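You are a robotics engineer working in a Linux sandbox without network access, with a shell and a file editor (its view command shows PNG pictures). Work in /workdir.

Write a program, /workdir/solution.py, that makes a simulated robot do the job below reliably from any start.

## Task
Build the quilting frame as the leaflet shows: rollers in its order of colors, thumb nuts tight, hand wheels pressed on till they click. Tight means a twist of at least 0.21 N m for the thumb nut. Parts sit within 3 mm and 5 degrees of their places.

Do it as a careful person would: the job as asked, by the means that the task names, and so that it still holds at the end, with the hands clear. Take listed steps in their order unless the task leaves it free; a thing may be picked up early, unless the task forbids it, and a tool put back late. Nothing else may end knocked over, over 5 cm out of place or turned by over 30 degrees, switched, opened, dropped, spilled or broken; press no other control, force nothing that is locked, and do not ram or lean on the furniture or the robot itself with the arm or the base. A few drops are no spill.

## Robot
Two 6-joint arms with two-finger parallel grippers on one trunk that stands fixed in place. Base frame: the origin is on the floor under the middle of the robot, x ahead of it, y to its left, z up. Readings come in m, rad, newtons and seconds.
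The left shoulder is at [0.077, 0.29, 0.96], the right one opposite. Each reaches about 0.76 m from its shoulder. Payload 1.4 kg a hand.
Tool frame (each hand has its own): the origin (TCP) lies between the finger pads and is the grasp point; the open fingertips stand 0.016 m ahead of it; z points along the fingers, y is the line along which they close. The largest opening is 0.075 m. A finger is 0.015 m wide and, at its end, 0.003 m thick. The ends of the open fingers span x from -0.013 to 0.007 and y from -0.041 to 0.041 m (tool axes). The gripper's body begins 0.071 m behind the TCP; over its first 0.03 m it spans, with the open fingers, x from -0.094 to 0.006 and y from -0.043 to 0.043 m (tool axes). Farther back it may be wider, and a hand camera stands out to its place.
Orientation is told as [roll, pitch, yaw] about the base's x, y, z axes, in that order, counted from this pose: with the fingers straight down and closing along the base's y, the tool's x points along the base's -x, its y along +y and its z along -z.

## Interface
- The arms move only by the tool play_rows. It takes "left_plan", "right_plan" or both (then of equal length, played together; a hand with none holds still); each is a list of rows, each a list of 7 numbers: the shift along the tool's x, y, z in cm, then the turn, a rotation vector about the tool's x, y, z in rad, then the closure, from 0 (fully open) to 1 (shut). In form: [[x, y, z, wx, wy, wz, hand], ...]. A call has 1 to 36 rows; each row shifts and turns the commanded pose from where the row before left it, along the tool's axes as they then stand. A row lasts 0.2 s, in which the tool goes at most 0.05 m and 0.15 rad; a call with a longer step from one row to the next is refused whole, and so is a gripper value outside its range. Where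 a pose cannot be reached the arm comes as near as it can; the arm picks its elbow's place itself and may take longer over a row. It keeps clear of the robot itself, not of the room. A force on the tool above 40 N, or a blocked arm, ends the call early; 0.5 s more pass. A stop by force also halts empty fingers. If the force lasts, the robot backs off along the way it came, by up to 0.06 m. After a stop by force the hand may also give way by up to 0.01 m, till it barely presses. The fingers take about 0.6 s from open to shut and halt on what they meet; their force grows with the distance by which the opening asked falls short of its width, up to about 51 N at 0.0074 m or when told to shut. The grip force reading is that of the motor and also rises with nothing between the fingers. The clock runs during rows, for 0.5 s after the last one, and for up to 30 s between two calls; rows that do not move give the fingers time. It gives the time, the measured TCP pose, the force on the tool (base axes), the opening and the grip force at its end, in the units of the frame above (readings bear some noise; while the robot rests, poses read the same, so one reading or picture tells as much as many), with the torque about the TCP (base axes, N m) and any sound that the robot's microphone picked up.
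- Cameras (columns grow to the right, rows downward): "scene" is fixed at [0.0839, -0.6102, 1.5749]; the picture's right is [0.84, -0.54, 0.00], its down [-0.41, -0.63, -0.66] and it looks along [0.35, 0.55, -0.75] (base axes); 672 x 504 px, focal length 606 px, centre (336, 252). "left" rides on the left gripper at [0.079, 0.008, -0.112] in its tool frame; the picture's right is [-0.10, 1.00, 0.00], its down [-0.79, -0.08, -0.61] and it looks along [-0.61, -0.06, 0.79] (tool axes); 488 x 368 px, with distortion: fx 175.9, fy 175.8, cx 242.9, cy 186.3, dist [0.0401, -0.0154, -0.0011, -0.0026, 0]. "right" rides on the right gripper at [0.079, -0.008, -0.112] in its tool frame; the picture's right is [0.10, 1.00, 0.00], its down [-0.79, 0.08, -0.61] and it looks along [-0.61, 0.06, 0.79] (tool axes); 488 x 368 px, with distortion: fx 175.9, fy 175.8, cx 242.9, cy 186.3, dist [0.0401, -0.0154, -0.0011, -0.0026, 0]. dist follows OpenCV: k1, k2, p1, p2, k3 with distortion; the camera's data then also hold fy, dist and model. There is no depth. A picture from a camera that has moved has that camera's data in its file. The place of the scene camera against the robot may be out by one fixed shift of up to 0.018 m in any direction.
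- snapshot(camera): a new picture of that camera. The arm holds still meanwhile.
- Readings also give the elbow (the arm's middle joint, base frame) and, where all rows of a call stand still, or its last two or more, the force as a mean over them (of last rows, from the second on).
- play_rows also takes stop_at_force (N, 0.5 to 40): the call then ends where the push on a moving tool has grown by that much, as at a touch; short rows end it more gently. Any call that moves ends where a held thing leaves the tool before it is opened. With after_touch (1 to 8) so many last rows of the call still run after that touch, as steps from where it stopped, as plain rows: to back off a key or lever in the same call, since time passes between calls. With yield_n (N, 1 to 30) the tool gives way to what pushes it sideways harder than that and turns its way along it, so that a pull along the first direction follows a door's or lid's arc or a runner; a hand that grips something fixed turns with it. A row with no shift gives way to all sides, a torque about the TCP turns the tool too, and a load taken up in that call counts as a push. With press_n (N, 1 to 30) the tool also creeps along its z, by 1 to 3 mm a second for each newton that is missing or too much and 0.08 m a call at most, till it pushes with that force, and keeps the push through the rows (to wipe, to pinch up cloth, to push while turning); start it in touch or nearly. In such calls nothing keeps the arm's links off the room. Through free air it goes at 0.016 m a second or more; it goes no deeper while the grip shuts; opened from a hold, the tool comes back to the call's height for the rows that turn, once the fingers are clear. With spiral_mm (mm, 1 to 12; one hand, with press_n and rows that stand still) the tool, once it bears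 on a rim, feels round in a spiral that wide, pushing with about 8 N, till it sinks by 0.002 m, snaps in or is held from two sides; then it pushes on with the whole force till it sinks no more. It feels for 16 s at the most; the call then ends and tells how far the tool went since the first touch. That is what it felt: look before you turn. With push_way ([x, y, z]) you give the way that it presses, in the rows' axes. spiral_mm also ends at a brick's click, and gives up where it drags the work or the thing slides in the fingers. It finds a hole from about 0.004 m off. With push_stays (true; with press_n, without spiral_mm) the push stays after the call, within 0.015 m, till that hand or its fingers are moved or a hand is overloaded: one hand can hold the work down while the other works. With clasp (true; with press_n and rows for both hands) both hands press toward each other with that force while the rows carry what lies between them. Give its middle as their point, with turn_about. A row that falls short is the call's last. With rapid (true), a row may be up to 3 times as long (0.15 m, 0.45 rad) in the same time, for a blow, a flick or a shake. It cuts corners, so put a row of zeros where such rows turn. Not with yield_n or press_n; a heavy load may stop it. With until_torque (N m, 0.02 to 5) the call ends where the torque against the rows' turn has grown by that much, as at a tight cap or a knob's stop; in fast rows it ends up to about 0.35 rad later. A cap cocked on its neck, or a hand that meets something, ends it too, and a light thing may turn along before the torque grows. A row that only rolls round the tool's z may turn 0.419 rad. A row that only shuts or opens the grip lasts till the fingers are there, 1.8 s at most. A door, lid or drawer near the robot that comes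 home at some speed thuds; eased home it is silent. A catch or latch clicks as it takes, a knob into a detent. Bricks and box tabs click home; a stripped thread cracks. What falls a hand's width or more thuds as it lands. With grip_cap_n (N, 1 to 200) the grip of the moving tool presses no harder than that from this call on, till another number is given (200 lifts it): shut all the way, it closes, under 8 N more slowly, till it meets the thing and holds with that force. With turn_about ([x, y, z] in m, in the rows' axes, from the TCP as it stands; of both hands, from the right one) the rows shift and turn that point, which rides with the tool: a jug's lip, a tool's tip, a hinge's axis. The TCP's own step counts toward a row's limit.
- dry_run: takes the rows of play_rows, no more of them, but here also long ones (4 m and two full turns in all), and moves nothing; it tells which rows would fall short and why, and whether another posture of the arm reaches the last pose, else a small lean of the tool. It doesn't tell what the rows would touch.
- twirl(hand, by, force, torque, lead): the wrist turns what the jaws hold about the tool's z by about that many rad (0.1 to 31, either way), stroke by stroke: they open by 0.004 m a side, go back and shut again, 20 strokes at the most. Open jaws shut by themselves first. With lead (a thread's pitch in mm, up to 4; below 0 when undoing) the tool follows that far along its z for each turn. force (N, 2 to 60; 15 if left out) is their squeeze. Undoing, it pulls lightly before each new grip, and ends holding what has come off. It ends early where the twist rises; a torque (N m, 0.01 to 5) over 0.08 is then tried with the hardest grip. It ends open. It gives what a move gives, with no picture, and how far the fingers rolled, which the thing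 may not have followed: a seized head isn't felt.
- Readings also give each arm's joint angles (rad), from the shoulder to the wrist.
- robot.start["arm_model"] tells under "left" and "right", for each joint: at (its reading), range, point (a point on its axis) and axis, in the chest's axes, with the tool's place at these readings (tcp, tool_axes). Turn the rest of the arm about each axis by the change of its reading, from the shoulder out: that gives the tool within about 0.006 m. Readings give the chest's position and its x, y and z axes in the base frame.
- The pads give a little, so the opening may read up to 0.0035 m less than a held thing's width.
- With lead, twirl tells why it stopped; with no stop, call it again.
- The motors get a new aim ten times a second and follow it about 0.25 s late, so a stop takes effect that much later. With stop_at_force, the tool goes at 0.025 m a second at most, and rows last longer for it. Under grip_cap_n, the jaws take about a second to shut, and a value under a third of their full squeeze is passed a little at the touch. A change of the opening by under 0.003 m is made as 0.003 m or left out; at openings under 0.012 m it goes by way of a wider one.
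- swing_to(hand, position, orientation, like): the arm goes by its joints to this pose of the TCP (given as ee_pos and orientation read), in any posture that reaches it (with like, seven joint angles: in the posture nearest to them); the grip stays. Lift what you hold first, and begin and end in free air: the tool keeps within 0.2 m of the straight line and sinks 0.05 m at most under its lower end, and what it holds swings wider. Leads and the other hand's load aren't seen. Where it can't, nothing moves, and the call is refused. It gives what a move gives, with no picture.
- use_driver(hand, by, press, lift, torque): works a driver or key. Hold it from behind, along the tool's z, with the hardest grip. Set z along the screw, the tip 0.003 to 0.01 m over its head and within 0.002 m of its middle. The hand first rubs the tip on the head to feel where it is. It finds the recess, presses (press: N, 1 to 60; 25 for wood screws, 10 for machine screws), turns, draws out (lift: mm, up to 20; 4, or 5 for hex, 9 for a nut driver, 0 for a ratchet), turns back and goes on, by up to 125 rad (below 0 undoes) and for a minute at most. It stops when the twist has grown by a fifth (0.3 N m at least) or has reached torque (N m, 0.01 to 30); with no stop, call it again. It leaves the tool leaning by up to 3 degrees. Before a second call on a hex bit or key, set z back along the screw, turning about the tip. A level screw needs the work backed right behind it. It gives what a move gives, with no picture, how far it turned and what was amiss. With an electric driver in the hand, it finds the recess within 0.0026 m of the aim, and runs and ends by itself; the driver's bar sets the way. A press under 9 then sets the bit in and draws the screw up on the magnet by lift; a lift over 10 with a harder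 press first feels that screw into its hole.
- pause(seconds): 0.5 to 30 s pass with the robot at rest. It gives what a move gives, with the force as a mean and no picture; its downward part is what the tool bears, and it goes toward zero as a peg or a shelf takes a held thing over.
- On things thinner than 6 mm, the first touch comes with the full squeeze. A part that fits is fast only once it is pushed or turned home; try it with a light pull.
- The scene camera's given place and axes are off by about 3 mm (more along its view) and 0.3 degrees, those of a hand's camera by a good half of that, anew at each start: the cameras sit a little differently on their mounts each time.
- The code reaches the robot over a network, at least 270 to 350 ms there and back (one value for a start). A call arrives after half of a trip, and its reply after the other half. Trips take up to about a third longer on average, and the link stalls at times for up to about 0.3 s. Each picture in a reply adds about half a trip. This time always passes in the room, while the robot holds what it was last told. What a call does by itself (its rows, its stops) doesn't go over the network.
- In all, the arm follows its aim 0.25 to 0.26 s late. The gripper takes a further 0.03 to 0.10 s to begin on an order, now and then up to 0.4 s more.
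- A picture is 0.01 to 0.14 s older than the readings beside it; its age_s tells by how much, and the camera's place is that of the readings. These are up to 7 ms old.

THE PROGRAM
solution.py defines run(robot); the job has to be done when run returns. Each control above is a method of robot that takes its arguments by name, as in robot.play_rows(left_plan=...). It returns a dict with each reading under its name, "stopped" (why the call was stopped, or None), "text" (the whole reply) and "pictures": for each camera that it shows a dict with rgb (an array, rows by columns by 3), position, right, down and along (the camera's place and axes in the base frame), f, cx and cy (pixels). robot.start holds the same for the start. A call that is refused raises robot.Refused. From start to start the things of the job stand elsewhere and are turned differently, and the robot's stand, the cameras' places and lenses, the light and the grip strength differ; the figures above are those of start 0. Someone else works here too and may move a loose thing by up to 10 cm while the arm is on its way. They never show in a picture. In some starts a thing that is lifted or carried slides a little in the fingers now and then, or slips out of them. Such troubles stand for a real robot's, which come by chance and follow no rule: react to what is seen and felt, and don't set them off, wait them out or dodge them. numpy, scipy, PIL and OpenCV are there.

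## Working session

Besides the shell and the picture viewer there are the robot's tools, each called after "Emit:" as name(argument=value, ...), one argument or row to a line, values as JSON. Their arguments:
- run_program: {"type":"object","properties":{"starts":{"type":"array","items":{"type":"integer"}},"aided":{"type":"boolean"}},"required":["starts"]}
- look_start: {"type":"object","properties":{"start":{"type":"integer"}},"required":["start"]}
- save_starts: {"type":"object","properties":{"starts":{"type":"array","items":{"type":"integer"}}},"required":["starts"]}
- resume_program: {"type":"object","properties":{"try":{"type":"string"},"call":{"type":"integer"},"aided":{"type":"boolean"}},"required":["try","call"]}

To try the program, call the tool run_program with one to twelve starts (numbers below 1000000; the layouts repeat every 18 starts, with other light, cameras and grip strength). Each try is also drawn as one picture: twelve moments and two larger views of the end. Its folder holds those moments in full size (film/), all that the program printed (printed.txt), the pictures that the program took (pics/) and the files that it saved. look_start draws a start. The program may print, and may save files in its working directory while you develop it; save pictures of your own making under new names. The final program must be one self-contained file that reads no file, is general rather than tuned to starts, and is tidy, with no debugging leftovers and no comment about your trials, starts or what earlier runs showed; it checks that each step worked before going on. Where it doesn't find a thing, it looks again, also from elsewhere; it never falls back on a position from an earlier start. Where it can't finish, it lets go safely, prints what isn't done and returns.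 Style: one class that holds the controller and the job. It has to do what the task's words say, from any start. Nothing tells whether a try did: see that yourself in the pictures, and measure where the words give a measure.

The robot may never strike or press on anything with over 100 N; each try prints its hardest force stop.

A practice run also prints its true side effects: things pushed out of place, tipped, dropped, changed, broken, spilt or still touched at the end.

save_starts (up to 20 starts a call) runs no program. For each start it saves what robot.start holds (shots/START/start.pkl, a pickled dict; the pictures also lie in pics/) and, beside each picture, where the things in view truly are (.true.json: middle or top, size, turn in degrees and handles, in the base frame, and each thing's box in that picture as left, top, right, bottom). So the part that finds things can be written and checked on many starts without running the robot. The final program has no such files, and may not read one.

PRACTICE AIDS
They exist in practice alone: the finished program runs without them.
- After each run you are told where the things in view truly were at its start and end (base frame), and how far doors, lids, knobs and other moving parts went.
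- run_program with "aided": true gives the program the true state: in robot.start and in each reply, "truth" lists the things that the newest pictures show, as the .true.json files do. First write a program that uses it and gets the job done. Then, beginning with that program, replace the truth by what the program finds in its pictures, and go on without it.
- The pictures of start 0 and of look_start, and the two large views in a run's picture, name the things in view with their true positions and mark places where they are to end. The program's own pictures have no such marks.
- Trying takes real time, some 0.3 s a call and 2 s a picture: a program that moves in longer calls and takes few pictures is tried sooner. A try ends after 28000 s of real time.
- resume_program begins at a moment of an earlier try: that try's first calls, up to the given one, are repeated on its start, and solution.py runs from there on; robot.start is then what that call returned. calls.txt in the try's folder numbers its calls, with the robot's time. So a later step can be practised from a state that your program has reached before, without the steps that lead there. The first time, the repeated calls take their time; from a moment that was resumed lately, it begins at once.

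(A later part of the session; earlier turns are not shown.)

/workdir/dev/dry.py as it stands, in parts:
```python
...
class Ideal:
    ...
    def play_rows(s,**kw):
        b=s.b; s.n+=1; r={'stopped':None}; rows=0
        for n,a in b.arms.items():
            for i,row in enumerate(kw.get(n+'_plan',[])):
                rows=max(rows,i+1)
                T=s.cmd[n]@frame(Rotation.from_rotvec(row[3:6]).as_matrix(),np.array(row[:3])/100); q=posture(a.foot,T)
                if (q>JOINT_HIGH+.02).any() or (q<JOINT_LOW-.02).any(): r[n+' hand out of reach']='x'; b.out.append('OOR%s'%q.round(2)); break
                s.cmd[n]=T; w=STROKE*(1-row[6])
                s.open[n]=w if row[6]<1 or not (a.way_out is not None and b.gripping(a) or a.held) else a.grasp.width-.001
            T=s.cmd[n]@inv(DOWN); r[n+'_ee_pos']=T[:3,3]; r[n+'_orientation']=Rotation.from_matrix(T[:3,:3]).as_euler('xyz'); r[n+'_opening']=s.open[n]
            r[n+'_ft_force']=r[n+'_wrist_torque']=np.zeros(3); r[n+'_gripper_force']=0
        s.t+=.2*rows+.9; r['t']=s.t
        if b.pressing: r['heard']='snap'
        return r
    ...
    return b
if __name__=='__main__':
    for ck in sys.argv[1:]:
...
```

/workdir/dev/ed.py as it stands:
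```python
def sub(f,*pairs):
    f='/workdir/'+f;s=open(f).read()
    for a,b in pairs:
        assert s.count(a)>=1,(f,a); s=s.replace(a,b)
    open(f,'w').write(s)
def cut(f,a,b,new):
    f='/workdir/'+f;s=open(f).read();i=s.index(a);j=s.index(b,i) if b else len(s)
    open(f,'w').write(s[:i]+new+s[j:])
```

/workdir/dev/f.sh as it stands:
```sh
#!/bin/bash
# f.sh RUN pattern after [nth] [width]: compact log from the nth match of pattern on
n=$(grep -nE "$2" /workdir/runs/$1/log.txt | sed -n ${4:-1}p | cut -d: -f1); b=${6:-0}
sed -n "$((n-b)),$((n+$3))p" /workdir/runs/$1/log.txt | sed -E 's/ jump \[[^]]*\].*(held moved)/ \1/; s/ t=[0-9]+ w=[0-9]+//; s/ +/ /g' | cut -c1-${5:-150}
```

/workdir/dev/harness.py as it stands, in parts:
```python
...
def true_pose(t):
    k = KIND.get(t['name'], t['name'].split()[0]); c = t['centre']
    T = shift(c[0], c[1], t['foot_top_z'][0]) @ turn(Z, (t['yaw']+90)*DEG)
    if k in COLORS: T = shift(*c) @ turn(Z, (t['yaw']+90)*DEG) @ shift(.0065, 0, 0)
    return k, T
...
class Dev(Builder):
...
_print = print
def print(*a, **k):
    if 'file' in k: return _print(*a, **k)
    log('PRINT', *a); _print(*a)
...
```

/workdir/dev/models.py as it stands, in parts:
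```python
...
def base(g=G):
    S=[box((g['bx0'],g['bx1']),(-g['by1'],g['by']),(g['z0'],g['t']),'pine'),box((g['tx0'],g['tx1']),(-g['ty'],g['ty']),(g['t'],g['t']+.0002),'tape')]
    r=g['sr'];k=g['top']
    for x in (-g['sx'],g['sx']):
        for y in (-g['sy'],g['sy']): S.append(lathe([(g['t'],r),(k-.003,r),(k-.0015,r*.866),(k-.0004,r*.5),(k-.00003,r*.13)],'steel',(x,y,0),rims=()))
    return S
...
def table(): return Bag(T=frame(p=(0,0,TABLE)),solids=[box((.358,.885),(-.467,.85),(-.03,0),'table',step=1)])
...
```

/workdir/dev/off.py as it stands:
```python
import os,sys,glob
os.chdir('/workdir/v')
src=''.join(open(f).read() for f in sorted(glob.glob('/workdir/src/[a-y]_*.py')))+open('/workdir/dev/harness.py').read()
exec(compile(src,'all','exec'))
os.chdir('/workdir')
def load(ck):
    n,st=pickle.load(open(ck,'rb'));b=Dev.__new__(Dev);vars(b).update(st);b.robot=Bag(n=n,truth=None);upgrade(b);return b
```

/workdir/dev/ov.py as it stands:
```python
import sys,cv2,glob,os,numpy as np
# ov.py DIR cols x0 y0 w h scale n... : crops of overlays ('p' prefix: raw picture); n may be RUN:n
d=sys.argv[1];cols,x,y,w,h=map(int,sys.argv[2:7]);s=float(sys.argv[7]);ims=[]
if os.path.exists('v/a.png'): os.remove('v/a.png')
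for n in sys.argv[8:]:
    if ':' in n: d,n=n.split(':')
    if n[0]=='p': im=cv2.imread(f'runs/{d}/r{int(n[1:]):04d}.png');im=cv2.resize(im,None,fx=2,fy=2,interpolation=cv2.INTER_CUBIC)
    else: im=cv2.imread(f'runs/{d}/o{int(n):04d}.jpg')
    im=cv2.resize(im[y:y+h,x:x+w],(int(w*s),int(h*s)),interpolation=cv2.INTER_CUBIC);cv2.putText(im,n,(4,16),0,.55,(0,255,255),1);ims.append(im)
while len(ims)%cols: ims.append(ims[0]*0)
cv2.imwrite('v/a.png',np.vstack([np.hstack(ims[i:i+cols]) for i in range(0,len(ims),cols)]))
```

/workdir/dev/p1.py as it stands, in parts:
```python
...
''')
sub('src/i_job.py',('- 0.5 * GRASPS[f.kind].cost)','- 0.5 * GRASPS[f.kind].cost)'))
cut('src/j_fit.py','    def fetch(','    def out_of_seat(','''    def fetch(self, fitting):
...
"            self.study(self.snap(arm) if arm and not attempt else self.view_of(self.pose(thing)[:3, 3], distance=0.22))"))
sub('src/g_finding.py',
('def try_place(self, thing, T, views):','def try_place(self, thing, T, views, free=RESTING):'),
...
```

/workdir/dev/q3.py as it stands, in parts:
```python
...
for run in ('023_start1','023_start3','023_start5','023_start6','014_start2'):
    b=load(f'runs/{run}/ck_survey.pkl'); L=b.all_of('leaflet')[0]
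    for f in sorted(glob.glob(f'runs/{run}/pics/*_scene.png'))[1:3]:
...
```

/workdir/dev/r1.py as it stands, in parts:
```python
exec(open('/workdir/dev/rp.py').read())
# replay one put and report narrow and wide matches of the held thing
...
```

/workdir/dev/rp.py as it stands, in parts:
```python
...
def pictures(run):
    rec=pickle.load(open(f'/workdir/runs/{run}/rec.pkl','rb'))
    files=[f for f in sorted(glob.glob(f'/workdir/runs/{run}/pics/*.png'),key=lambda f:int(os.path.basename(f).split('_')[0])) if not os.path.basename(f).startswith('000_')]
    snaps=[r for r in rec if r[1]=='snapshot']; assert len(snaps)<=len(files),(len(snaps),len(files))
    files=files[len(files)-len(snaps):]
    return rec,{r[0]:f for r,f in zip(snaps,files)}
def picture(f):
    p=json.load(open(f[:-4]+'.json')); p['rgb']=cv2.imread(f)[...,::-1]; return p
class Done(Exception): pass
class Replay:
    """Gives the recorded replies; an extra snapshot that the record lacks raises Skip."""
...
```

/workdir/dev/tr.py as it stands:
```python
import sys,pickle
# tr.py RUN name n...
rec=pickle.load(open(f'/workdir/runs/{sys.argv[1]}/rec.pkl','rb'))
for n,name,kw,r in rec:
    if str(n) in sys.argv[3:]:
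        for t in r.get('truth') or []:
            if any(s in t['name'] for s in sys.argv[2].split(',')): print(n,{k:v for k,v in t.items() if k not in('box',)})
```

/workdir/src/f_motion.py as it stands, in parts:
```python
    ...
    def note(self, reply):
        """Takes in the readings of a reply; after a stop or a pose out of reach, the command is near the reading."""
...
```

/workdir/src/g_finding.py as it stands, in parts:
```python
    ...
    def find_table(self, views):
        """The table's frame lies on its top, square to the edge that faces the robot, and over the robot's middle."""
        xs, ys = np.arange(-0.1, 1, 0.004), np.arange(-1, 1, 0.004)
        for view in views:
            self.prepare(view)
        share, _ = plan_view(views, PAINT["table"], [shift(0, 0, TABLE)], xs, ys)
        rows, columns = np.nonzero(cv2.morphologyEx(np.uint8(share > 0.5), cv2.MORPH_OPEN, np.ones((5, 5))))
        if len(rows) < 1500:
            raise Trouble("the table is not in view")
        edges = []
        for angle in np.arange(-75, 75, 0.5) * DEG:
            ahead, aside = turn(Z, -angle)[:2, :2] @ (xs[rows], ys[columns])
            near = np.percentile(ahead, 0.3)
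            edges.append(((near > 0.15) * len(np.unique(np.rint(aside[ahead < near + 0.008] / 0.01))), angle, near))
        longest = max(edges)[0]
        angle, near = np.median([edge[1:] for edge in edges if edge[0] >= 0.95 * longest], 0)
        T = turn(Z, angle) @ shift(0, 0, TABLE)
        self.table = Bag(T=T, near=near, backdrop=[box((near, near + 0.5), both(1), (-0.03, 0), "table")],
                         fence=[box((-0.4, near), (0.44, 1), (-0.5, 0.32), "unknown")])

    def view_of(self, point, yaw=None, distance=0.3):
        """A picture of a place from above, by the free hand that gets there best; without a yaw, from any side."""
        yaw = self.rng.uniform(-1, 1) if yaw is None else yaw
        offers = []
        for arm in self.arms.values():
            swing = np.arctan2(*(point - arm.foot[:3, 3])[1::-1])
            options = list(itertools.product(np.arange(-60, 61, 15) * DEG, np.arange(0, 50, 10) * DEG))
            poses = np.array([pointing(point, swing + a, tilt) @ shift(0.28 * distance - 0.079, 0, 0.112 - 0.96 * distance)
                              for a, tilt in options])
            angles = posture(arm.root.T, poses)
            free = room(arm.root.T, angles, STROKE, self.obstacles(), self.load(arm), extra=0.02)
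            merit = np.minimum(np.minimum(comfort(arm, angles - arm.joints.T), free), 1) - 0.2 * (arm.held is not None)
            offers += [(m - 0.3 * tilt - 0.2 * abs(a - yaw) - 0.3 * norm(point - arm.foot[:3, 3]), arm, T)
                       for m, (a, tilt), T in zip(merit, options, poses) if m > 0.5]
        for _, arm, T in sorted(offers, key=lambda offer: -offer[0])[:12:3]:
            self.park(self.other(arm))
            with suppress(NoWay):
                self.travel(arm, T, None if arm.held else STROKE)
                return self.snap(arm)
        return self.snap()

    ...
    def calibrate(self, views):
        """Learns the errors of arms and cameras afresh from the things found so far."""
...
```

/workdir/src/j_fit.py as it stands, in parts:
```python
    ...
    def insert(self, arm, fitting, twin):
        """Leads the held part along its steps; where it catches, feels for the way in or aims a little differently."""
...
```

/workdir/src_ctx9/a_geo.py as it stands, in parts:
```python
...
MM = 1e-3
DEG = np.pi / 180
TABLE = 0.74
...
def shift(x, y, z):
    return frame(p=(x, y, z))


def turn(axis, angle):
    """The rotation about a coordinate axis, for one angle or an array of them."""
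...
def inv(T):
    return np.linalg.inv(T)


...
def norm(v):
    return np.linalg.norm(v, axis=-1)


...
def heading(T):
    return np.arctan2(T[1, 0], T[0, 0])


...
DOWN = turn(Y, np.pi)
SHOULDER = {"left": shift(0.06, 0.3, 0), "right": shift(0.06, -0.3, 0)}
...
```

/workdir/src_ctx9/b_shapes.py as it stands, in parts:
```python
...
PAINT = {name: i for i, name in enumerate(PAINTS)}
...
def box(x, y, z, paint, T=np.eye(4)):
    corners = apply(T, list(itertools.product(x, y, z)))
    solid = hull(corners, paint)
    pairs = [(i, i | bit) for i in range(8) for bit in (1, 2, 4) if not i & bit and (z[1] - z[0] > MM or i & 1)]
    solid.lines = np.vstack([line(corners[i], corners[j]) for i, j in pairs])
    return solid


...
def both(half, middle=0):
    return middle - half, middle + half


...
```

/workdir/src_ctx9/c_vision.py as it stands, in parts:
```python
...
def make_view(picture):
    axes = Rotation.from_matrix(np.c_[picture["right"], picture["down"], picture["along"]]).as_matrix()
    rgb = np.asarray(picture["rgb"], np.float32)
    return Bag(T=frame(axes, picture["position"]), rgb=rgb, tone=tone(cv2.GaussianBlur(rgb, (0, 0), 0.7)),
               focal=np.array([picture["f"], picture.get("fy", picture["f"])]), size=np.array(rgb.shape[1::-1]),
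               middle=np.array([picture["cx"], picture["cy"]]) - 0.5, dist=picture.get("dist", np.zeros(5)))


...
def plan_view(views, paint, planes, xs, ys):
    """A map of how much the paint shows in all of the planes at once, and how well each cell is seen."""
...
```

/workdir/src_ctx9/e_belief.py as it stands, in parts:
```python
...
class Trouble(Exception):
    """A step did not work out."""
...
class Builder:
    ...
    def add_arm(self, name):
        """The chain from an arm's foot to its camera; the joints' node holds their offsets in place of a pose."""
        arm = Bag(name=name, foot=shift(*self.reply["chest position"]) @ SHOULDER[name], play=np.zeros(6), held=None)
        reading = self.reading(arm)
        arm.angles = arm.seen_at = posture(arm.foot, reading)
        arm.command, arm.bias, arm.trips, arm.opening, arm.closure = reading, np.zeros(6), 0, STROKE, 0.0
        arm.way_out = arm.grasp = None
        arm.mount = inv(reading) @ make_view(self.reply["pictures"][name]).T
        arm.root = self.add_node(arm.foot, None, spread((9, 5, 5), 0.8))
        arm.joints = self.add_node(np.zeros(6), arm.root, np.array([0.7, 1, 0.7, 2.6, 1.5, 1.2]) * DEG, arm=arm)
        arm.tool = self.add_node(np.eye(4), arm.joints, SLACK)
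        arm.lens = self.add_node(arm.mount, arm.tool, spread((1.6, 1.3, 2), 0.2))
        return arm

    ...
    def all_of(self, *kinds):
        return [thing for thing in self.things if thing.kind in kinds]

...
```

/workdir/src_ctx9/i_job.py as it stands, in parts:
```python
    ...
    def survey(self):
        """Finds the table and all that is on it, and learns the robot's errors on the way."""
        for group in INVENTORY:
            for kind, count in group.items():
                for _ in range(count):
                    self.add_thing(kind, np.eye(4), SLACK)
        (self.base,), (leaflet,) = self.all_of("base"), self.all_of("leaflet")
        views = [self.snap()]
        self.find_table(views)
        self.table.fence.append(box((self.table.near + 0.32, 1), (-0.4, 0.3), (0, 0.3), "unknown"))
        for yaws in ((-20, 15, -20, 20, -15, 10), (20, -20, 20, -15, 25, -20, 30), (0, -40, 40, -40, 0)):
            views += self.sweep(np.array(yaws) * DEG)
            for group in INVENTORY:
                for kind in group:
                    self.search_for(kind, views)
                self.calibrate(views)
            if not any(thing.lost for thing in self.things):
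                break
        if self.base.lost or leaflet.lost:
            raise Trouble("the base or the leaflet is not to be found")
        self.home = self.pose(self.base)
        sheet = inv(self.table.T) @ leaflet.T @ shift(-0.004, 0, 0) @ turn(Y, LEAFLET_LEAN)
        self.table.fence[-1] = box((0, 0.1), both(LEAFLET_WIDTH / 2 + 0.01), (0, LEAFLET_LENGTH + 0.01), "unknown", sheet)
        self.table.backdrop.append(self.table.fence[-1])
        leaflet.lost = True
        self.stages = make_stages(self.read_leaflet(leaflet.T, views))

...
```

```bash
cd /workdir && cat > dev/q15.py <<'E'
exec(open('/workdir/dev/off.py').read())
for ck in sorted(glob.glob('runs/02[3-9]*/ck_survey.pkl')+glob.glob('runs/03*/ck_survey.pkl')):
    b=load(ck); L=inv(b.table.T)@b.all_of('leaflet')[0].T; B=inv(b.table.T)@b.base.T
    _print(ck.split('/')[1],'near %.3f ang %.1f leaflet x %.3f y %.3f yaw %.1f base %.3f %.3f'%(b.table.near,heading(b.table.T)/DEG,L[0,3],L[1,3],heading(L)/DEG,*B[:2,3]))
E
python3 dev/q15.py; cat src/c_vision.py | sed -n 1,233p | grep -n "^def "
```

```text
023_start1 near 0.364 ang 0.0 leaflet x 0.698 y -0.085 yaw -1.4 base 0.553 -0.018
023_start3 near 0.356 ang -0.5 leaflet x 0.699 y -0.078 yaw 0.1 base 0.559 -0.000
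023_start5 near 0.355 ang -0.8 leaflet x 0.691 y -0.051 yaw 0.8 base 0.548 -0.007
023_start6 near 0.348 ang -0.2 leaflet x 0.684 y -0.071 yaw 0.3 base 0.536 -0.025
024_start0 near 0.357 ang 0.0 leaflet x 0.695 y -0.019 yaw 0.7 base 0.548 -0.019
024_start10 near 0.355 ang 0.5 leaflet x 0.689 y -0.070 yaw -0.4 base 0.542 -0.013
024_start12 near 0.357 ang -0.2 leaflet x 0.696 y -0.080 yaw 0.1 base 0.561 -0.005
024_start13 near 0.364 ang -0.8 leaflet x 0.692 y -0.065 yaw 0.5 base 0.536 -0.006
024_start14 near 0.362 ang -0.8 leaflet x 0.703 y -0.065 yaw 0.8 base 0.572 -0.008
024_start8 near 0.352 ang -1.0 leaflet x 0.690 y -0.061 yaw -0.4 base 0.540 -0.005
027_start37 near 0.362 ang 0.0 leaflet x 0.690 y -0.082 yaw -1.4 base 0.542 -0.015
027_start39 near 0.365 ang -0.5 leaflet x 0.696 y -0.081 yaw 0.2 base 0.553 -0.003
027_start40 near 0.360 ang -0.8 leaflet x 0.690 y -0.065 yaw 0.7 base 0.538 -0.006
027_start41 near 0.352 ang 0.0 leaflet x 0.691 y -0.053 yaw 0.7 base 0.551 -0.009
027_start42 near 0.360 ang 0.0 leaflet x 0.690 y -0.073 yaw -0.0 base 0.539 -0.026
027_start43 near 0.360 ang 0.0 leaflet x 0.688 y -0.075 yaw -0.6 base 0.556 -0.022
027_start45 near 0.359 ang -0.5 leaflet x 0.684 y -0.080 yaw 0.5 base 0.543 -0.007
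027_start51 near 0.362 ang -1.0 leaflet x 0.691 y -0.057 yaw 1.2 base 0.559 0.007
027_start52 near 0.361 ang 0.0 leaflet x 0.686 y -0.073 yaw -0.8 base 0.553 -0.009
027_start53 near 0.356 ang -0.5 leaflet x 0.691 y -0.067 yaw 0.5 base 0.554 -0.007
028_start54 near 0.363 ang -0.2 leaflet x 0.697 y -0.026 yaw 1.0 base 0.552 -0.024
028_start55 near 0.356 ang 0.0 leaflet x 0.683 y -0.079 yaw -1.2 base 0.536 -0.012
028_start56 near 0.362 ang 0.8 leaflet x 0.687 y -0.083 yaw -0.9 base 0.560 -0.015
028_start57 near 0.368 ang -1.5 leaflet x 0.698 y -0.064 yaw 1.3 base 0.556 0.010
028_start58 near 0.364 ang -0.8 leaflet x 0.693 y -0.067 yaw 0.4 base 0.540 -0.008
028_start59 near 0.360 ang -0.2 leaflet x 0.696 y -0.050 yaw 0.4 base 0.558 -0.007
028_start60 near 0.356 ang -1.3 leaflet x 0.682 y -0.074 yaw 1.2 base 0.534 -0.028
028_start61 near 0.347 ang -0.8 leaflet x 0.688 y -0.076 yaw 0.3 base 0.555 -0.023
028_start62 near 0.358 ang -0.8 leaflet x 0.692 y -0.060 yaw -0.8 base 0.541 -0.004
028_start63 near 0.351 ang -0.2 leaflet x 0.678 y -0.083 yaw 0.4 base 0.539 -0.010
028_start64 near 0.361 ang -0.8 leaflet x 0.690 y -0.068 yaw 0.3 base 0.541 -0.013
028_start66 near 0.361 ang -0.8 leaflet x 0.695 y -0.070 yaw 0.9 base 0.560 0.004
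029_start72 near 0.288 ang -9.2 leaflet x 0.690 y 0.101 yaw 9.9 base 0.544 0.078
029_start73 near 0.372 ang 0.0 leaflet x 0.699 y -0.082 yaw -1.1 base 0.552 -0.014
029_start74 near 0.364 ang -1.0 leaflet x 0.691 y -0.064 yaw 0.5 base 0.560 0.001
029_start75 near 0.373 ang -1.0 leaflet x 0.699 y -0.062 yaw 0.6 base 0.558 0.014
029_start76 near 0.348 ang -1.8 leaflet x 0.688 y -0.056 yaw 1.8 base 0.536 0.000
029_start77 near 0.368 ang -1.0 leaflet x 0.700 y -0.040 yaw 1.5 base 0.560 0.001
029_start78 near 0.360 ang -0.5 leaflet x 0.690 y -0.069 yaw 0.4 base 0.539 -0.023
029_start79 near 0.361 ang -1.5 leaflet x 0.696 y -0.067 yaw 1.1 base 0.562 -0.016
029_start80 near 0.365 ang -1.0 leaflet x 0.693 y -0.057 yaw -0.3 base 0.543 -0.000
029_start81 near 0.348 ang -0.8 leaflet x 0.684 y -0.080 yaw 0.8 base 0.544 -0.008
029_start82 near 0.357 ang -1.0 leaflet x 0.693 y -0.069 yaw 1.0 base 0.543 -0.014
029_start83 near 0.360 ang -44.8 leaflet x 0.696 y -0.034 yaw -1.4 base 0.549 -0.013
3:def tone(rgb):
12:def make_view(picture):
20:def distort(view, m):
29:def project(view, P):
37:def rays(view, pixels):
45:def in_picture(view, pixels, border=4):
49:def cast(eye, ways, bodies):
72:def outline(solid, eye):
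86:def sample_outline(view, T, solids, most):
98:def visible_edges(view, bodies, count, most=500):
121:def subset(edges, keep):
125:def profiles(image, edges, offsets):
133:def likeness(view, edges, offsets):
144:def locate(view, edges, reach):
157:def place_edges(view, edges, poses):
166:def search(view, edges, effect, rng, rounds=7, count=500):
187:def plane_pixels(view, T, xs, ys):
193:def paint_shares(view):
210:def plan_view(views, paint, planes, xs, ys):
224:def stencil(corners, cell):
```

```bash
cd /workdir && python3 -c "
import cv2,glob
a=[cv2.imread('runs/029_start%d/pics/000_scene.png'%s) for s in (72,73,83,77)]
import numpy as np
cv2.imwrite('v/a.png',np.vstack([np.hstack(a[:2]),np.hstack(a[2:])]))"; ls runs/029_start72/pics | head -5
```

```text
000_left.json
000_left.png
000_right.json
000_right.png
000_scene.json
```

View /workdir/v/a.png

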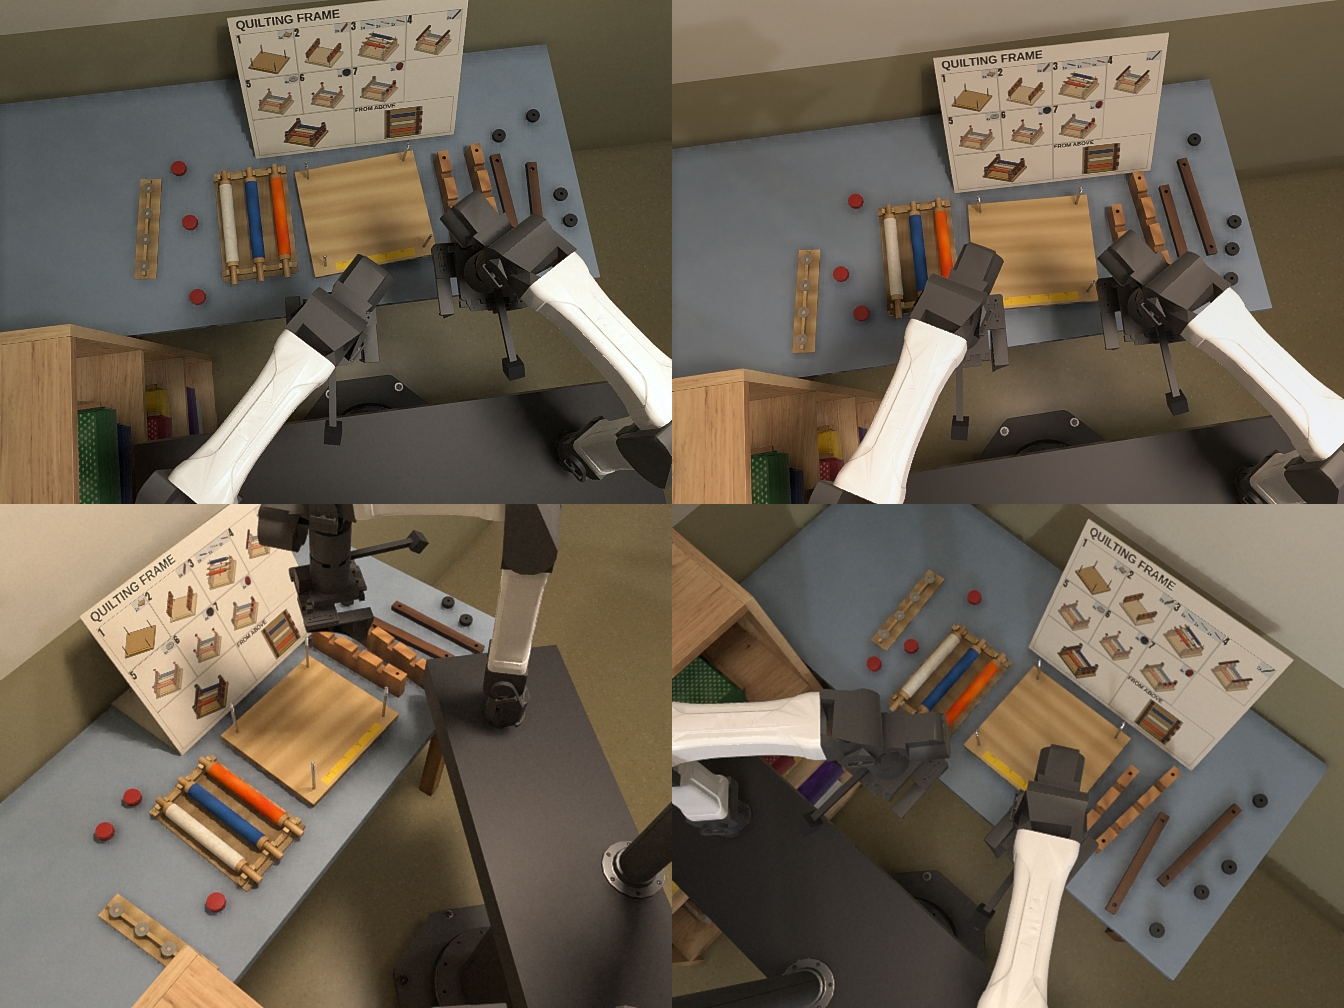

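```bash
cd /workdir && sed -n 1,19p src/c_vision.py; sed -n 125,233p src/c_vision.py
```

```text
# ---------------------------------------------------------------- pictures

def tone(rgb):
    """Log brightness and two log color ratios; differences of it do not depend on exposure or cast."""
    r, g, b = np.moveaxis(np.log(np.asarray(rgb, np.float32) + 6), -1, 0)
    return np.stack([(r + g + b) * 0.133, (r - g) * 1.2, (r + g) / 2 - b], -1)


TONES, SCATTER = np.array([paint or np.full((2, 3), np.nan) for paint in PAINTS.values()], np.float32).swapaxes(0, 1)


def make_view(picture):
    axes = Rotation.from_matrix(np.c_[picture["right"], picture["down"], picture["along"]]).as_matrix()
    rgb = np.asarray(picture["rgb"], np.float32)
    return Bag(T=frame(axes, picture["position"]), rgb=rgb, tone=tone(cv2.GaussianBlur(rgb, (0, 0), 0.7)),
               focal=np.array([picture["f"], picture.get("fy", picture["f"])]), size=np.array(rgb.shape[1::-1]),
               middle=np.array([picture["cx"], picture["cy"]]) - 0.5, dist=picture.get("dist", np.zeros(5)))


def profiles(image, edges, offsets):
    """The picture along each edge's normal."""
    grid = (edges.pixels[:, None] + offsets[:, None] * edges.across[:, None]).astype(np.float32)
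    side = (edges.across[:, None, ::-1] * (0.7, -0.7)).astype(np.float32)
    return sum(cv2.remap(image, grid + k * side, None, cv2.INTER_CUBIC, borderMode=cv2.BORDER_REPLICATE)
               for k in (-1, 1)) / 2


def likeness(view, edges, offsets):
    """From 0 to 1: how well the picture shows each edge's change of tone at these evenly spaced offsets."""
    n = int(round(1 / (offsets[1] - offsets[0])))
    wide = profiles(view.tone, edges, offsets[0] - 1 + np.arange(len(offsets) + 2 * n) / n)
    step = wide[:, 2 * n:] - wide[:, :-2 * n]
    size, expected = norm(step), norm(edges.change)[:, None]
    along = np.einsum("ijk,ik->ij", step, unit(edges.change)).clip(0)
    strength = np.where(expected > 0.08, along ** 3 / (size ** 2 + 1e-9), 0.7 * size)
    return strength ** 2 / (strength ** 2 + (0.3 * expected).clip(0.07, 0.25) ** 2)


def locate(view, edges, reach):
    """The offset in pixels of the nearest fitting edge from each sample, and how much to trust it."""
    offsets = np.arange(-reach - 0.5, reach + 0.51, 0.25)
    wide = profiles(view.rgb, edges, offsets[0] - 0.75 + np.arange(len(offsets) + 6) / 4)
    slope, like = norm(wide[:, 6:] - wide[:, :-6]), likeness(view, edges, offsets)
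    peak = (slope[:, 1:-1] >= slope[:, :-2]) & (slope[:, 1:-1] > slope[:, 2:])
    merit = peak * (like * np.sqrt(slope) * np.exp(-(offsets / reach) ** 2))[:, 1:-1]
    i, j = np.arange(len(slope)), merit.argmax(1) + 1
    a, b, c = slope[i, j - 1], slope[i, j], slope[i, j + 1]
    offset = offsets[j] + 0.25 * np.clip(0.5 * (a - c) / np.minimum(a - 2 * b + c, -1e-6), -1, 1)
    return offset, (merit.max(1) > 0) * like[i, j] * b * b / (b * b + 100)


def place_edges(view, edges, poses):
    """Sets the samples' pixels for these poses of their bodies, and how a twist of its body moves each."""
    P = apply(poses[edges.owner], edges.local[:, None])[:, 0]
    edges.pixels = project(view, P)
    moved = project(view, P + 1e-5 * np.eye(3)[:, None]) - edges.pixels
    push = np.sum(moved * edges.across, -1).T.clip(-0.2, 0.2) / 1e-5
    edges.lever = np.c_[push, np.cross(P, push)]


def search(view, edges, effect, rng, rounds=7, count=500):
    """The mix of modes, in standard deviations, that best lays the edges on the picture (cross-entropy search)."""
    reach = min(60, np.ceil(3 * np.sqrt(np.mean(np.sum(effect ** 2, 1))) + 2))
    offsets = np.arange(-reach, reach + 0.1, 0.5)
    like = likeness(view, edges, offsets).astype(np.float32)
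    like[:, [0, -1]] = 0
    modes = effect.shape[1]
    mean, best, width = np.zeros(modes), np.zeros(modes), np.eye(modes)
    starts = np.arange(len(effect)) * len(offsets)
    for _ in range(rounds):
        blur = max(0.6, 0.6 * np.sqrt(np.average(np.sum((effect @ width) ** 2, 1), weights=edges.weight)))
        soft = cv2.GaussianBlur(like, (2 * int(3 * blur) + 1, 1), blur).ravel()
        tries = np.vstack([best, mean + rng.standard_normal((count, modes)) @ width.T])
        cells = (2 * (tries @ effect.T + reach) + 0.5).clip(0, len(offsets) - 1).astype(int)
        merit = soft[starts + cells] @ edges.weight
        top = tries[np.argsort(0.003 * merit.max() * np.sum(tries ** 2, 1) - merit)[:count // 14]]
        best, mean = top[0], top.mean(0)
        width = np.linalg.cholesky(1.2 * np.atleast_2d(np.cov(top.T)) + 0.03 * width @ width.T)
    return mean


def plane_pixels(view, T, xs, ys):
    """The pixels of a grid in the xy plane of T."""
    grid = np.stack([*np.meshgrid(xs, ys, indexing="ij"), np.zeros((len(xs), len(ys)))], -1)
    return project(view, apply(T, grid)).astype(np.float32)


def paint_shares(view):
    """For each paint, how much each pixel looks like it; the bluest wide patch before the robot is the table."""
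    pixels = plane_pixels(view, shift(0, 0, TABLE), np.arange(0.1, 0.9, 0.008), np.arange(-0.8, 0.8, 0.008))
    columns, rows = pixels[in_picture(view, pixels)].astype(int).T
    tones = view.tone[rows, columns][view.cover[rows, columns] <= TABLE + MM]
    warmth, levels = tones[:, 1] + tones[:, 2], np.arange(-0.45, 0.25, 0.01)
    counts = (np.abs(warmth - levels[:, None]) < 0.03).sum(1)
    if counts.max() < 20:
        return np.zeros((len(PAINTS),) + view.cover.shape, np.uint8)
    level = levels[np.argmax(counts > 0.3 * counts.max())] + 0.03
    relative = view.tone - np.median(tones[np.abs(warmth - level) < 0.06], 0)
    fits = np.nan_to_num([(1 + np.sum(((relative - mean) / sigma) ** 2, -1) / 6) ** -4
                          for mean, sigma in zip(TONES, SCATTER)])
    fits[[PAINT["zinc"], PAINT["white"]]] = fits[PAINT["zinc"]] + fits[PAINT["white"]]
    return np.uint8(255 * fits / (fits.sum(0) - fits[PAINT["zinc"]] + 0.02))


def plan_view(views, paint, planes, xs, ys):
    """A map of how much the paint shows in all of the planes at once, and how well each cell is seen."""
    total, weights = np.zeros((2, len(xs), len(ys)), np.float32)
    for view in views:
        share, weight = 1, 1 / norm(view.T[:3, 3] - apply(planes[0], (xs.mean(), ys.mean(), 0))) * view.focal[0] / 500
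        for T in planes:
            pixels = plane_pixels(view, T, xs, ys)
            cover = cv2.remap(view.cover, pixels, None, cv2.INTER_NEAREST, borderValue=9)
            weight = weight * (cover <= T[2, 3] + MM / 4 + T[2, 0] * xs[:, None] + T[2, 1] * ys)
            share = np.minimum(share, cv2.remap(view.shares[paint], pixels, None, cv2.INTER_LINEAR) / np.float32(255))
        total, weights = total + weight * share, weights + weight
    return (total / (weights + 1e-6)).astype(np.float32), weights


def stencil(corners, cell):
    """A kernel that gives the mean inside the corners' outline less the mean of a band around it."""
    half = int(np.abs(corners[:, :2]).max() / cell) + 6
    inside = np.zeros((2 * half + 1,) * 2, np.uint8)
    polygon = cv2.convexHull(np.rint((corners[:, 1::-1] / cell + half) * 16).astype(np.int32))
    cv2.fillConvexPoly(inside, polygon, 1, shift=4)
    band = cv2.dilate(inside, cv2.getStructuringElement(cv2.MORPH_ELLIPSE, (9, 9))) - inside
    return (inside / inside.sum() - 0.7 * band / band.sum()).astype(np.float32)
```

```bash
cd /workdir && python3 - <<'E'
import sys; sys.path.insert(0,'dev')
from ed import *
cut('src/g_finding.py','''        share, _ = plan_view(views, PAINT["table"]''','''    def view_of(''','''        share, seen = plan_view(views, PAINT["table"], [shift(0, 0, TABLE)], xs, ys)
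        slope = np.stack(np.gradient(cv2.GaussianBlur(share, (0, 0), 1)), -1)
        rows, columns = np.nonzero(cv2.erode(np.uint8(seen > 0), np.ones((7, 7))) & (norm(slope) > 0.05))
        edges, nears = [], np.arange(0.15, 0.55, 0.002)
        for angle in np.arange(-75, 75, 0.25) * DEG:
            way = turn(Z, angle)[:2, X]
            votes = np.histogram(way @ (xs[rows], ys[columns]), nears, weights=slope[rows, columns] @ way)[0]
            votes = np.convolve(votes, (1, 2, 3, 3, 3, 2, 1), "same")
            edges.append((votes.max(), angle, nears[votes.argmax()] + MM))
        votes, angle, near = max(edges)
        self.say("TABLE", round(votes), angle / DEG, near)  # DEV
        if votes < 30:
            raise Trouble("the table is not in view")
        beyond = box((near + 0.32, 1), (-0.4, 0.3), (0, 0.3), "unknown")
        self.table = Bag(T=turn(Z, angle) @ shift(0, 0, TABLE), near=near,
                         backdrop=[box((near, near + 0.5), both(1), (-0.03, 0), "table")],
                         fence=[box((-0.4, near), (0.44, 1), (-0.5, 0.32), "unknown"), beyond])

''')
sub('src/i_job.py',('''        self.table.fence.append(box((self.table.near + 0.32, 1), (-0.4, 0.3), (0, 0.3), "unknown"))
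''',''),('''                self.calibrate(views)
            if not any''','''                self.calibrate(views)
            self.find_table(views)
            if not any'''))
E
cat > dev/sv.py <<'E'
exec(open('/workdir/dev/rp.py').read())
# replays a recorded survey with the present code
class Sv(Dev):
    save_views=False
    def say(s,*a):
        if a[0] in ('TABLE',): s.out.append('T(%d %.1f %.3f)'%a[1:])
    def checkpoint(s,n): pass
    def view_of(s,*a,**k): return s.snap()
    def snap(s,arm=None):
        r=s.robot
        while True:
            r.n+=1
            if r.n>r.last: raise Done()
            n,nm,kw,rep=r.by[r.n]
            if nm=='snapshot': break
            s.note(rep)
        r.n-=1; return Dev.snap(s,s.arms.get(kw['camera']))
def replay(run):
    old=load(f'runs/{run}/ck_survey.pkl'); r=Replay(run,0,old.robot.n)
    st={'chest position':old.arms['left'].foot[:3,3]-SHOULDER['left'][:3,3],'pictures':{c:picture(f'runs/{run}/pics/000_{c}.png') for c in ('scene','left','right')}}
    for n,a in old.arms.items():
        T=make_view(st['pictures'][n]).T@inv(a.mount)@inv(DOWN); st[n+'_ee_pos']=T[:3,3]; st[n+'_orientation']=Rotation.from_matrix(T[:3,:3]).as_euler('xyz')
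    r.start=st; b=Sv(r); b.out=[]
    try: Builder.survey(b)
    except Done: b.out.append('RANOUT')
    tr={}
    for n,name,kw,rep in r.all:
        if n>old.robot.n: break
        for t in rep.get('truth') or []:
            try: k,T=true_pose(t); tr[k,tuple(t['centre'])]=T
            except Exception: pass
    base=[T for (k,_),T in tr.items() if k=='base'][0]; off=b.base.T[:3,3]-base[:3,3]
    for t in b.things:
        d=min([norm(t.T[:2,3]-T[:2,3]-off[:2]) for (k,_),T in tr.items() if k==t.kind]+[9])
        if t.kind!='leaflet' and (.008<d<1 and t.kind not in('nut','wheel') or t.lost): b.out.append((t.kind,t.T[:2,3],round(d,3),t.lost))
    b.out.append('off %s calls %d/%d'%(off[:2],r.n,old.robot.n)); return b
if __name__=='__main__':
    for run in sys.argv[1:]:
        t0=time.time(); b=replay(run); _print(run,*b.out,'%.0fs'%(time.time()-t0),flush=True)
E
export OMP_NUM_THREADS=1 OPENBLAS_NUM_THREADS=1
echo 029_start72 029_start83 023_start1 028_start61 028_start63 027_start41 029_start76 029_start75 | xargs -n1 -P2 python3 dev/sv.py
```

```text
029_start72 T(142 0.0 0.359) T(452 0.0 0.363) off [0.001 0.007] calls 16/16 27s
023_start1 T(170 0.0 0.363) T(381 0.0 0.367) RANOUT ('washer', array([0., 0.]), 0.634, True) off [ 0.01  -0.008] calls 17/16 33s
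029_start83 T(248 -44.8 0.359) T(304 -45.0 0.365) T(332 -45.0 0.365) T(362 -45.0 0.363) ('washer', array([0., 0.]), 0.609, True) off [ 0.003 -0.003] calls 43/43 95s
028_start61 T(290 0.0 0.347) T(296 -1.0 0.361) T(371 -0.8 0.363) T(370 -0.8 0.363) ('washer', array([0., 0.]), 0.667, True) off [0.003 0.006] calls 46/46 107s
028_start63 T(435 0.0 0.351) T(427 -0.2 0.355) T(433 0.0 0.359) T(438 0.0 0.359) ('rail', array([0., 0.]), 0.628, True) off [-0.004  0.003] calls 46/46 101s
027_start41 T(311 0.0 0.351) T(310 -0.5 0.357) off [-0.004  0.001] calls 16/33 29s
029_start76 T(265 -1.5 0.349) T(294 0.0 0.359) T(341 0.0 0.359) off [-0.001 -0.001] calls 33/33 58s
029_start75 T(138 -1.0 0.371) T(305 -0.8 0.365) T(383 -0.5 0.367) off [0.008 0.001] calls 33/33 54s
```

```bash
cd /workdir && dev/f.sh 029_start77 "PUT rail" 52 1 170
```

```text
[216] PUT rail [0. 0.1 0.073]
[216] TAKE rail [ 0.593 -0.359 0.74 ] right merit 0.85 [-25.736 0. 20.121] w 20 tilt 35
[219] look 219 right jump [-0.216 -0.362 0.366 -0.04 -0.033 -0.06 ] ba5/8 ra8/99 ra9/85 nu5/53 nu8/39 nu8/13
[221] steer r err [-0.6 0.3 0.8 -0.1 -0.1 -0.1] F [-0.6, -0.5, 3.2] z 35.9
[222] look 222 right jump [-0.067 -0.093 0.842 0.08 0.116 -0.039] ra8/121 ra9/102 nu5/60 nu8/40 nu9/11
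[223] steer r err [-0.6 0.4 0.5 -0. 0.2 -0.1] F [-0.8, 0.7, 1.5] z 28.1
[224] steer r err [-0.3 0.1 -0.3 -0. 0.2 -0.2] F [-1.1, -0.1, 3.0] z 19.8
[225] jaws [('r', 0, 0.0186, 55.0)]
[227] look 227 right held moved [-0.89 -0.153 0.406 -0.09 0.241 0.225]
[227] truth rail belief-true [ 5.5 1.9 -0.1] yaw -6.7 [0.589, -0.362, 0.813] -97.0 0 [0.806, 0.82]
[230] look 229 right held moved [-0.017 -0.002 0.071 -0.073 -0.02 0.076]
[230] look 230 scene held moved [-0.02 -0.092 -0.016 0.069 -0.013 -0.013]
[230] look 229 right held moved [-0.026 -0.025 0.07 -0.079 -0.027 0.095]
[230] look 230 scene held moved [-0.021 -0.073 -0.025 0.057 -0.013 -0.011]
[230] look 230 scene held moved [ 0.148 1.456 -3.381 -4.049 -0.266 -0.264]
[230] look 229 right held moved [ 0.064 -2.168 3.25 4.662 0.4 0.198]
[230] HELD rail [(30.2, array([-0. , -0.1, 0.1, -0. , -0. , 0.1])), (21.7, array([-0. , -0.1, 0. , -0. , -0. , 0.1])), (21.9, array([ 0.2, -0.7, -0.1, 0.6, 0.1, -0.1]))]
[230] look 229 right held moved [ 0.002 0.034 0.007 -0.04 0.005 0.045]
[231] steer r err [-1.6 0.9 -1.1 -0.1 0.3 0.3] F [-4.2, -4.2, -0.8] z 135.7
[232] steer r err [0.9 0.2 1.5 0.1 0.1 0.1] F [2.3, 3.2, 1.7] z 134.4
[233] look 233 right held moved [-0.015 0.004 -0.043 0.084 -0.008 -0.026]
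[234] steer r err [ 1.8 -1. -0.2 0.1 0.1 -0.1] F [3.5, 5.0, 0.6] z 129.6
[235] steer r err [0.9 0.3 1.2 0.1 0.1 0. ] F [1.9, 3.5, 1.4] z 128.1
[236] steer r err [0.1 0.4 0.8 0.1 0.1 0.1] F [3.4, 3.6, 0.8] z 124.6
[237] steer r err [ 0.5 0.4 0.5 0. -0. -0. ] F [3.3, 4.7, 1.3] z 121.3
[238] steer r err [ 0.4 0.3 0.7 0.2 -0.1 0. ] F [3.6, 3.1, 0.7] z 117.6
[239] look 239 right held moved [-0.007 -0.019 -0.034 0.029 -0.014 -0.015]
[240] steer r err [ 0.9 -2.7 -1.7 -0.9 -0. 0. ] F [-5.0, -8.4, -0.4] z 105.2
[241] steer r err [ 0.5 -3.1 1.4 -1.1 -0.2 -0.1] F [1.7, -0.9, 2.4] z 101.3
[242] steer r err [ 0.7 -3. 1.1 -1. -0.3 -0.1] F [0.4, -1.8, 2.4] z 96.0
[243] steer r err [ 0.8 -2.8 3.2 -1.1 -0.5 -0.1] F [-0.2, 0.0, 5.7] z 94.6
[244] steer r err [ 1.8 1. 3.4 -0.3 -1.3 -0.1] F [3.8, 3.8, 4.1] z 94.7
[245] look 245 right held moved [-0.021 0.021 -0.057 -0.081 -0.019 -0.05 ]
PRINT The rail catches on its way in.
[248] look 247 right held moved [-0.004 0.039 0.164 -0.008 0.011 0.036]
[248] look 248 scene held moved [-0.012 -0.084 -0.008 0.061 -0.004 0.001]
[248] look 247 right held moved [-0.003 0.057 0.169 -0.026 0.013 0.052]
[248] look 248 scene held moved [-0.03 -0.057 -0.005 0.041 -0.016 0.002]
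[248] look 248 scene held moved [ 0.256 -0.741 -2.955 -0.21 0.003 -0.016]
[248] look 247 right held moved [ 0.194 -0.731 2.281 1.509 0.401 -0.087]
[248] HELD rail [(39.0, array([-0. , -0. , 0.2, 0.1, 0. , 0. ])), (30.7, array([-0. , -0. , 0.2, 0. , -0. , 0.1])), (22.6, array([ 0.4, -1.5, -0.7, 1.3, 0.4, -0.1]))]
[248] look 247 right held moved [ 0.014 0.022 0.017 -0.026 0.009 0.026]
[249] steer r err [-0.1 1.5 3. 0.3 -0. 0.2] F [-5.2, -6.8, -1.5] z 139.9
[250] steer r err [-1.5 0.1 -0.7 -0.2 0.6 0.3] F [-6.1, -7.4, -1.0] z 132.3
[251] look 251 right held moved [ 0.015 -0.036 -0.055 0.046 0.006 -0.006]
[252] steer r err [-0.2 -0.8 0.7 -0.2 0.4 0.1] F [-5.0, -5.9, -1.3] z 130.7
[253] steer r err [ 0.3 -0.3 2.4 -0.1 0.1 0.1] F [-1.5, -1.8, 0.5] z 129.3
[254] steer r err [-0.1 0.2 3.2 -0.1 0.1 0.2] F [1.5, 0.9, 1.4] z 127.1
[255] steer r err [ 0.3 -0.2 2.2 -0.2 0. 0.1] F [-0.4, -0.5, 2.0] z 123.1
[256] steer r err [ 0.6 -0.5 -2.3 -0. -0.3 0. ] F [5.2, 6.3, 0.1] z 114.7
[257] look 257 right held moved [-0.007 0.08 -0.08 -0.012 -0.021 -0.01 ]
[258] steer r err [ 0.3 -4.2 -1.2 -1.3 -0. -0.2] F [-4.9, -10.0, 0.6] z 105.7
[259] steer r err [ 0.1 -4.5 -1.3 -1.2 -0.1 -0.2] F [3.7, 2.3, 2.1] z 98.6
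```

```bash
cd /workdir && python3 dev/tr.py 029_start77 "rail,roller,cheek,base" 239 245 257 | cut -c1-230; python3 dev/ov.py 029_start77 2 100 150 800 586 0.85 239 245; python3 -c "
import cv2,numpy as np
a=cv2.imread('v/a.png'); b=cv2.imread('runs/029_start77/o0248.jpg'); print(a.shape,b.shape)"
```

```text
239 {'name': 'frame base', 'centre': [0.484, -0.009, 0.792], 'size': [0.25, 0.225, 0.105], 'yaw': -91.0, 'tilt': 0, 'foot_top_z': [0.74, 0.845]}
239 {'name': 'side cheek', 'centre': [0.482, -0.109, 0.785], 'size': [0.02, 0.216, 0.055], 'yaw': -91.0, 'tilt': 0, 'foot_top_z': [0.758, 0.813]}
239 {'name': 'cap rail', 'centre': [0.485, -0.292, 0.747], 'size': [0.02, 0.216, 0.014], 'yaw': -82.0, 'tilt': 0, 'foot_top_z': [0.74, 0.754]}
239 {'name': 'side cheek', 'centre': [0.484, 0.093, 0.785], 'size': [0.02, 0.216, 0.055], 'yaw': -91.0, 'tilt': 0, 'foot_top_z': [0.758, 0.813]}
239 {'name': 'cap rail', 'centre': [0.484, 0.091, 0.845], 'size': [0.02, 0.216, 0.014], 'yaw': -91.0, 'tilt': 0, 'foot_top_z': [0.838, 0.852]}
239 {'name': 'orange roller', 'centre': [0.425, -0.016, 0.806], 'size': [0.025, 0.025, 0.238], 'yaw': -1.0, 'tilt': 90, 'foot_top_z': [0.791, 0.821]}
239 {'name': 'white roller', 'centre': [0.483, -0.013, 0.806], 'size': [0.025, 0.025, 0.238], 'yaw': -1.0, 'tilt': 90, 'foot_top_z': [0.788, 0.824]}
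239 {'name': 'blue roller', 'centre': [0.54, -0.016, 0.806], 'size': [0.025, 0.025, 0.238], 'yaw': -1.0, 'tilt': 90, 'foot_top_z': [0.791, 0.821]}
245 {'name': 'frame base', 'centre': [0.484, -0.009, 0.792], 'size': [0.25, 0.225, 0.105], 'yaw': -91.0, 'tilt': 0, 'foot_top_z': [0.74, 0.845]}
245 {'name': 'side cheek', 'centre': [0.482, -0.109, 0.785], 'size': [0.02, 0.216, 0.055], 'yaw': -91.0, 'tilt': 0, 'foot_top_z': [0.758, 0.813]}
245 {'name': 'cap rail', 'centre': [0.485, -0.292, 0.747], 'size': [0.02, 0.216, 0.014], 'yaw': -82.0, 'tilt': 0, 'foot_top_z': [0.74, 0.754]}
245 {'name': 'side cheek', 'centre': [0.484, 0.093, 0.785], 'size': [0.02, 0.216, 0.055], 'yaw': -91.0, 'tilt': 0, 'foot_top_z': [0.758, 0.813]}
245 {'name': 'cap rail', 'centre': [0.485, 0.092, 0.824], 'size': [0.02, 0.216, 0.014], 'yaw': -91.0, 'tilt': 2, 'foot_top_z': [0.814, 0.834]}
245 {'name': 'orange roller', 'centre': [0.425, -0.016, 0.806], 'size': [0.025, 0.025, 0.238], 'yaw': -1.0, 'tilt': 90, 'foot_top_z': [0.791, 0.821]}
245 {'name': 'white roller', 'centre': [0.483, -0.013, 0.806], 'size': [0.025, 0.025, 0.238], 'yaw': -1.0, 'tilt': 90, 'foot_top_z': [0.788, 0.824]}
245 {'name': 'blue roller', 'centre': [0.54, -0.016, 0.806], 'size': [0.025, 0.025, 0.238], 'yaw': -1.0, 'tilt': 90, 'foot_top_z': [0.791, 0.821]}
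257 {'name': 'frame base', 'centre': [0.484, -0.008, 0.792], 'size': [0.25, 0.225, 0.105], 'yaw': -91.0, 'tilt': 0, 'foot_top_z': [0.74, 0.845]}
257 {'name': 'side cheek', 'centre': [0.482, -0.109, 0.785], 'size': [0.02, 0.216, 0.055], 'yaw': -91.0, 'tilt': 0, 'foot_top_z': [0.758, 0.813]}
257 {'name': 'cap rail', 'centre': [0.485, -0.292, 0.747], 'size': [0.02, 0.216, 0.014], 'yaw': -82.0, 'tilt': 0, 'foot_top_z': [0.74, 0.754]}
257 {'name': 'side cheek', 'centre': [0.484, 0.093, 0.785], 'size': [0.02, 0.216, 0.055], 'yaw': -91.0, 'tilt': 0, 'foot_top_z': [0.758, 0.813]}
257 {'name': 'cap rail', 'centre': [0.484, 0.092, 0.84], 'size': [0.02, 0.216, 0.014], 'yaw': -91.0, 'tilt': 0, 'foot_top_z': [0.833, 0.848]}
257 {'name': 'orange roller', 'centre': [0.425, -0.016, 0.806], 'size': [0.025, 0.025, 0.238], 'yaw': -1.0, 'tilt': 90, 'foot_top_z': [0.791, 0.821]}
257 {'name': 'white roller', 'centre': [0.483, -0.013, 0.806], 'size': [0.025, 0.025, 0.238], 'yaw': -1.0, 'tilt': 90, 'foot_top_z': [0.788, 0.824]}
257 {'name': 'blue roller', 'centre': [0.54, -0.016, 0.806], 'size': [0.025, 0.025, 0.238], 'yaw': -1.0, 'tilt': 90, 'foot_top_z': [0.791, 0.821]}
(498, 1360, 3) (1008, 1344, 3)
```

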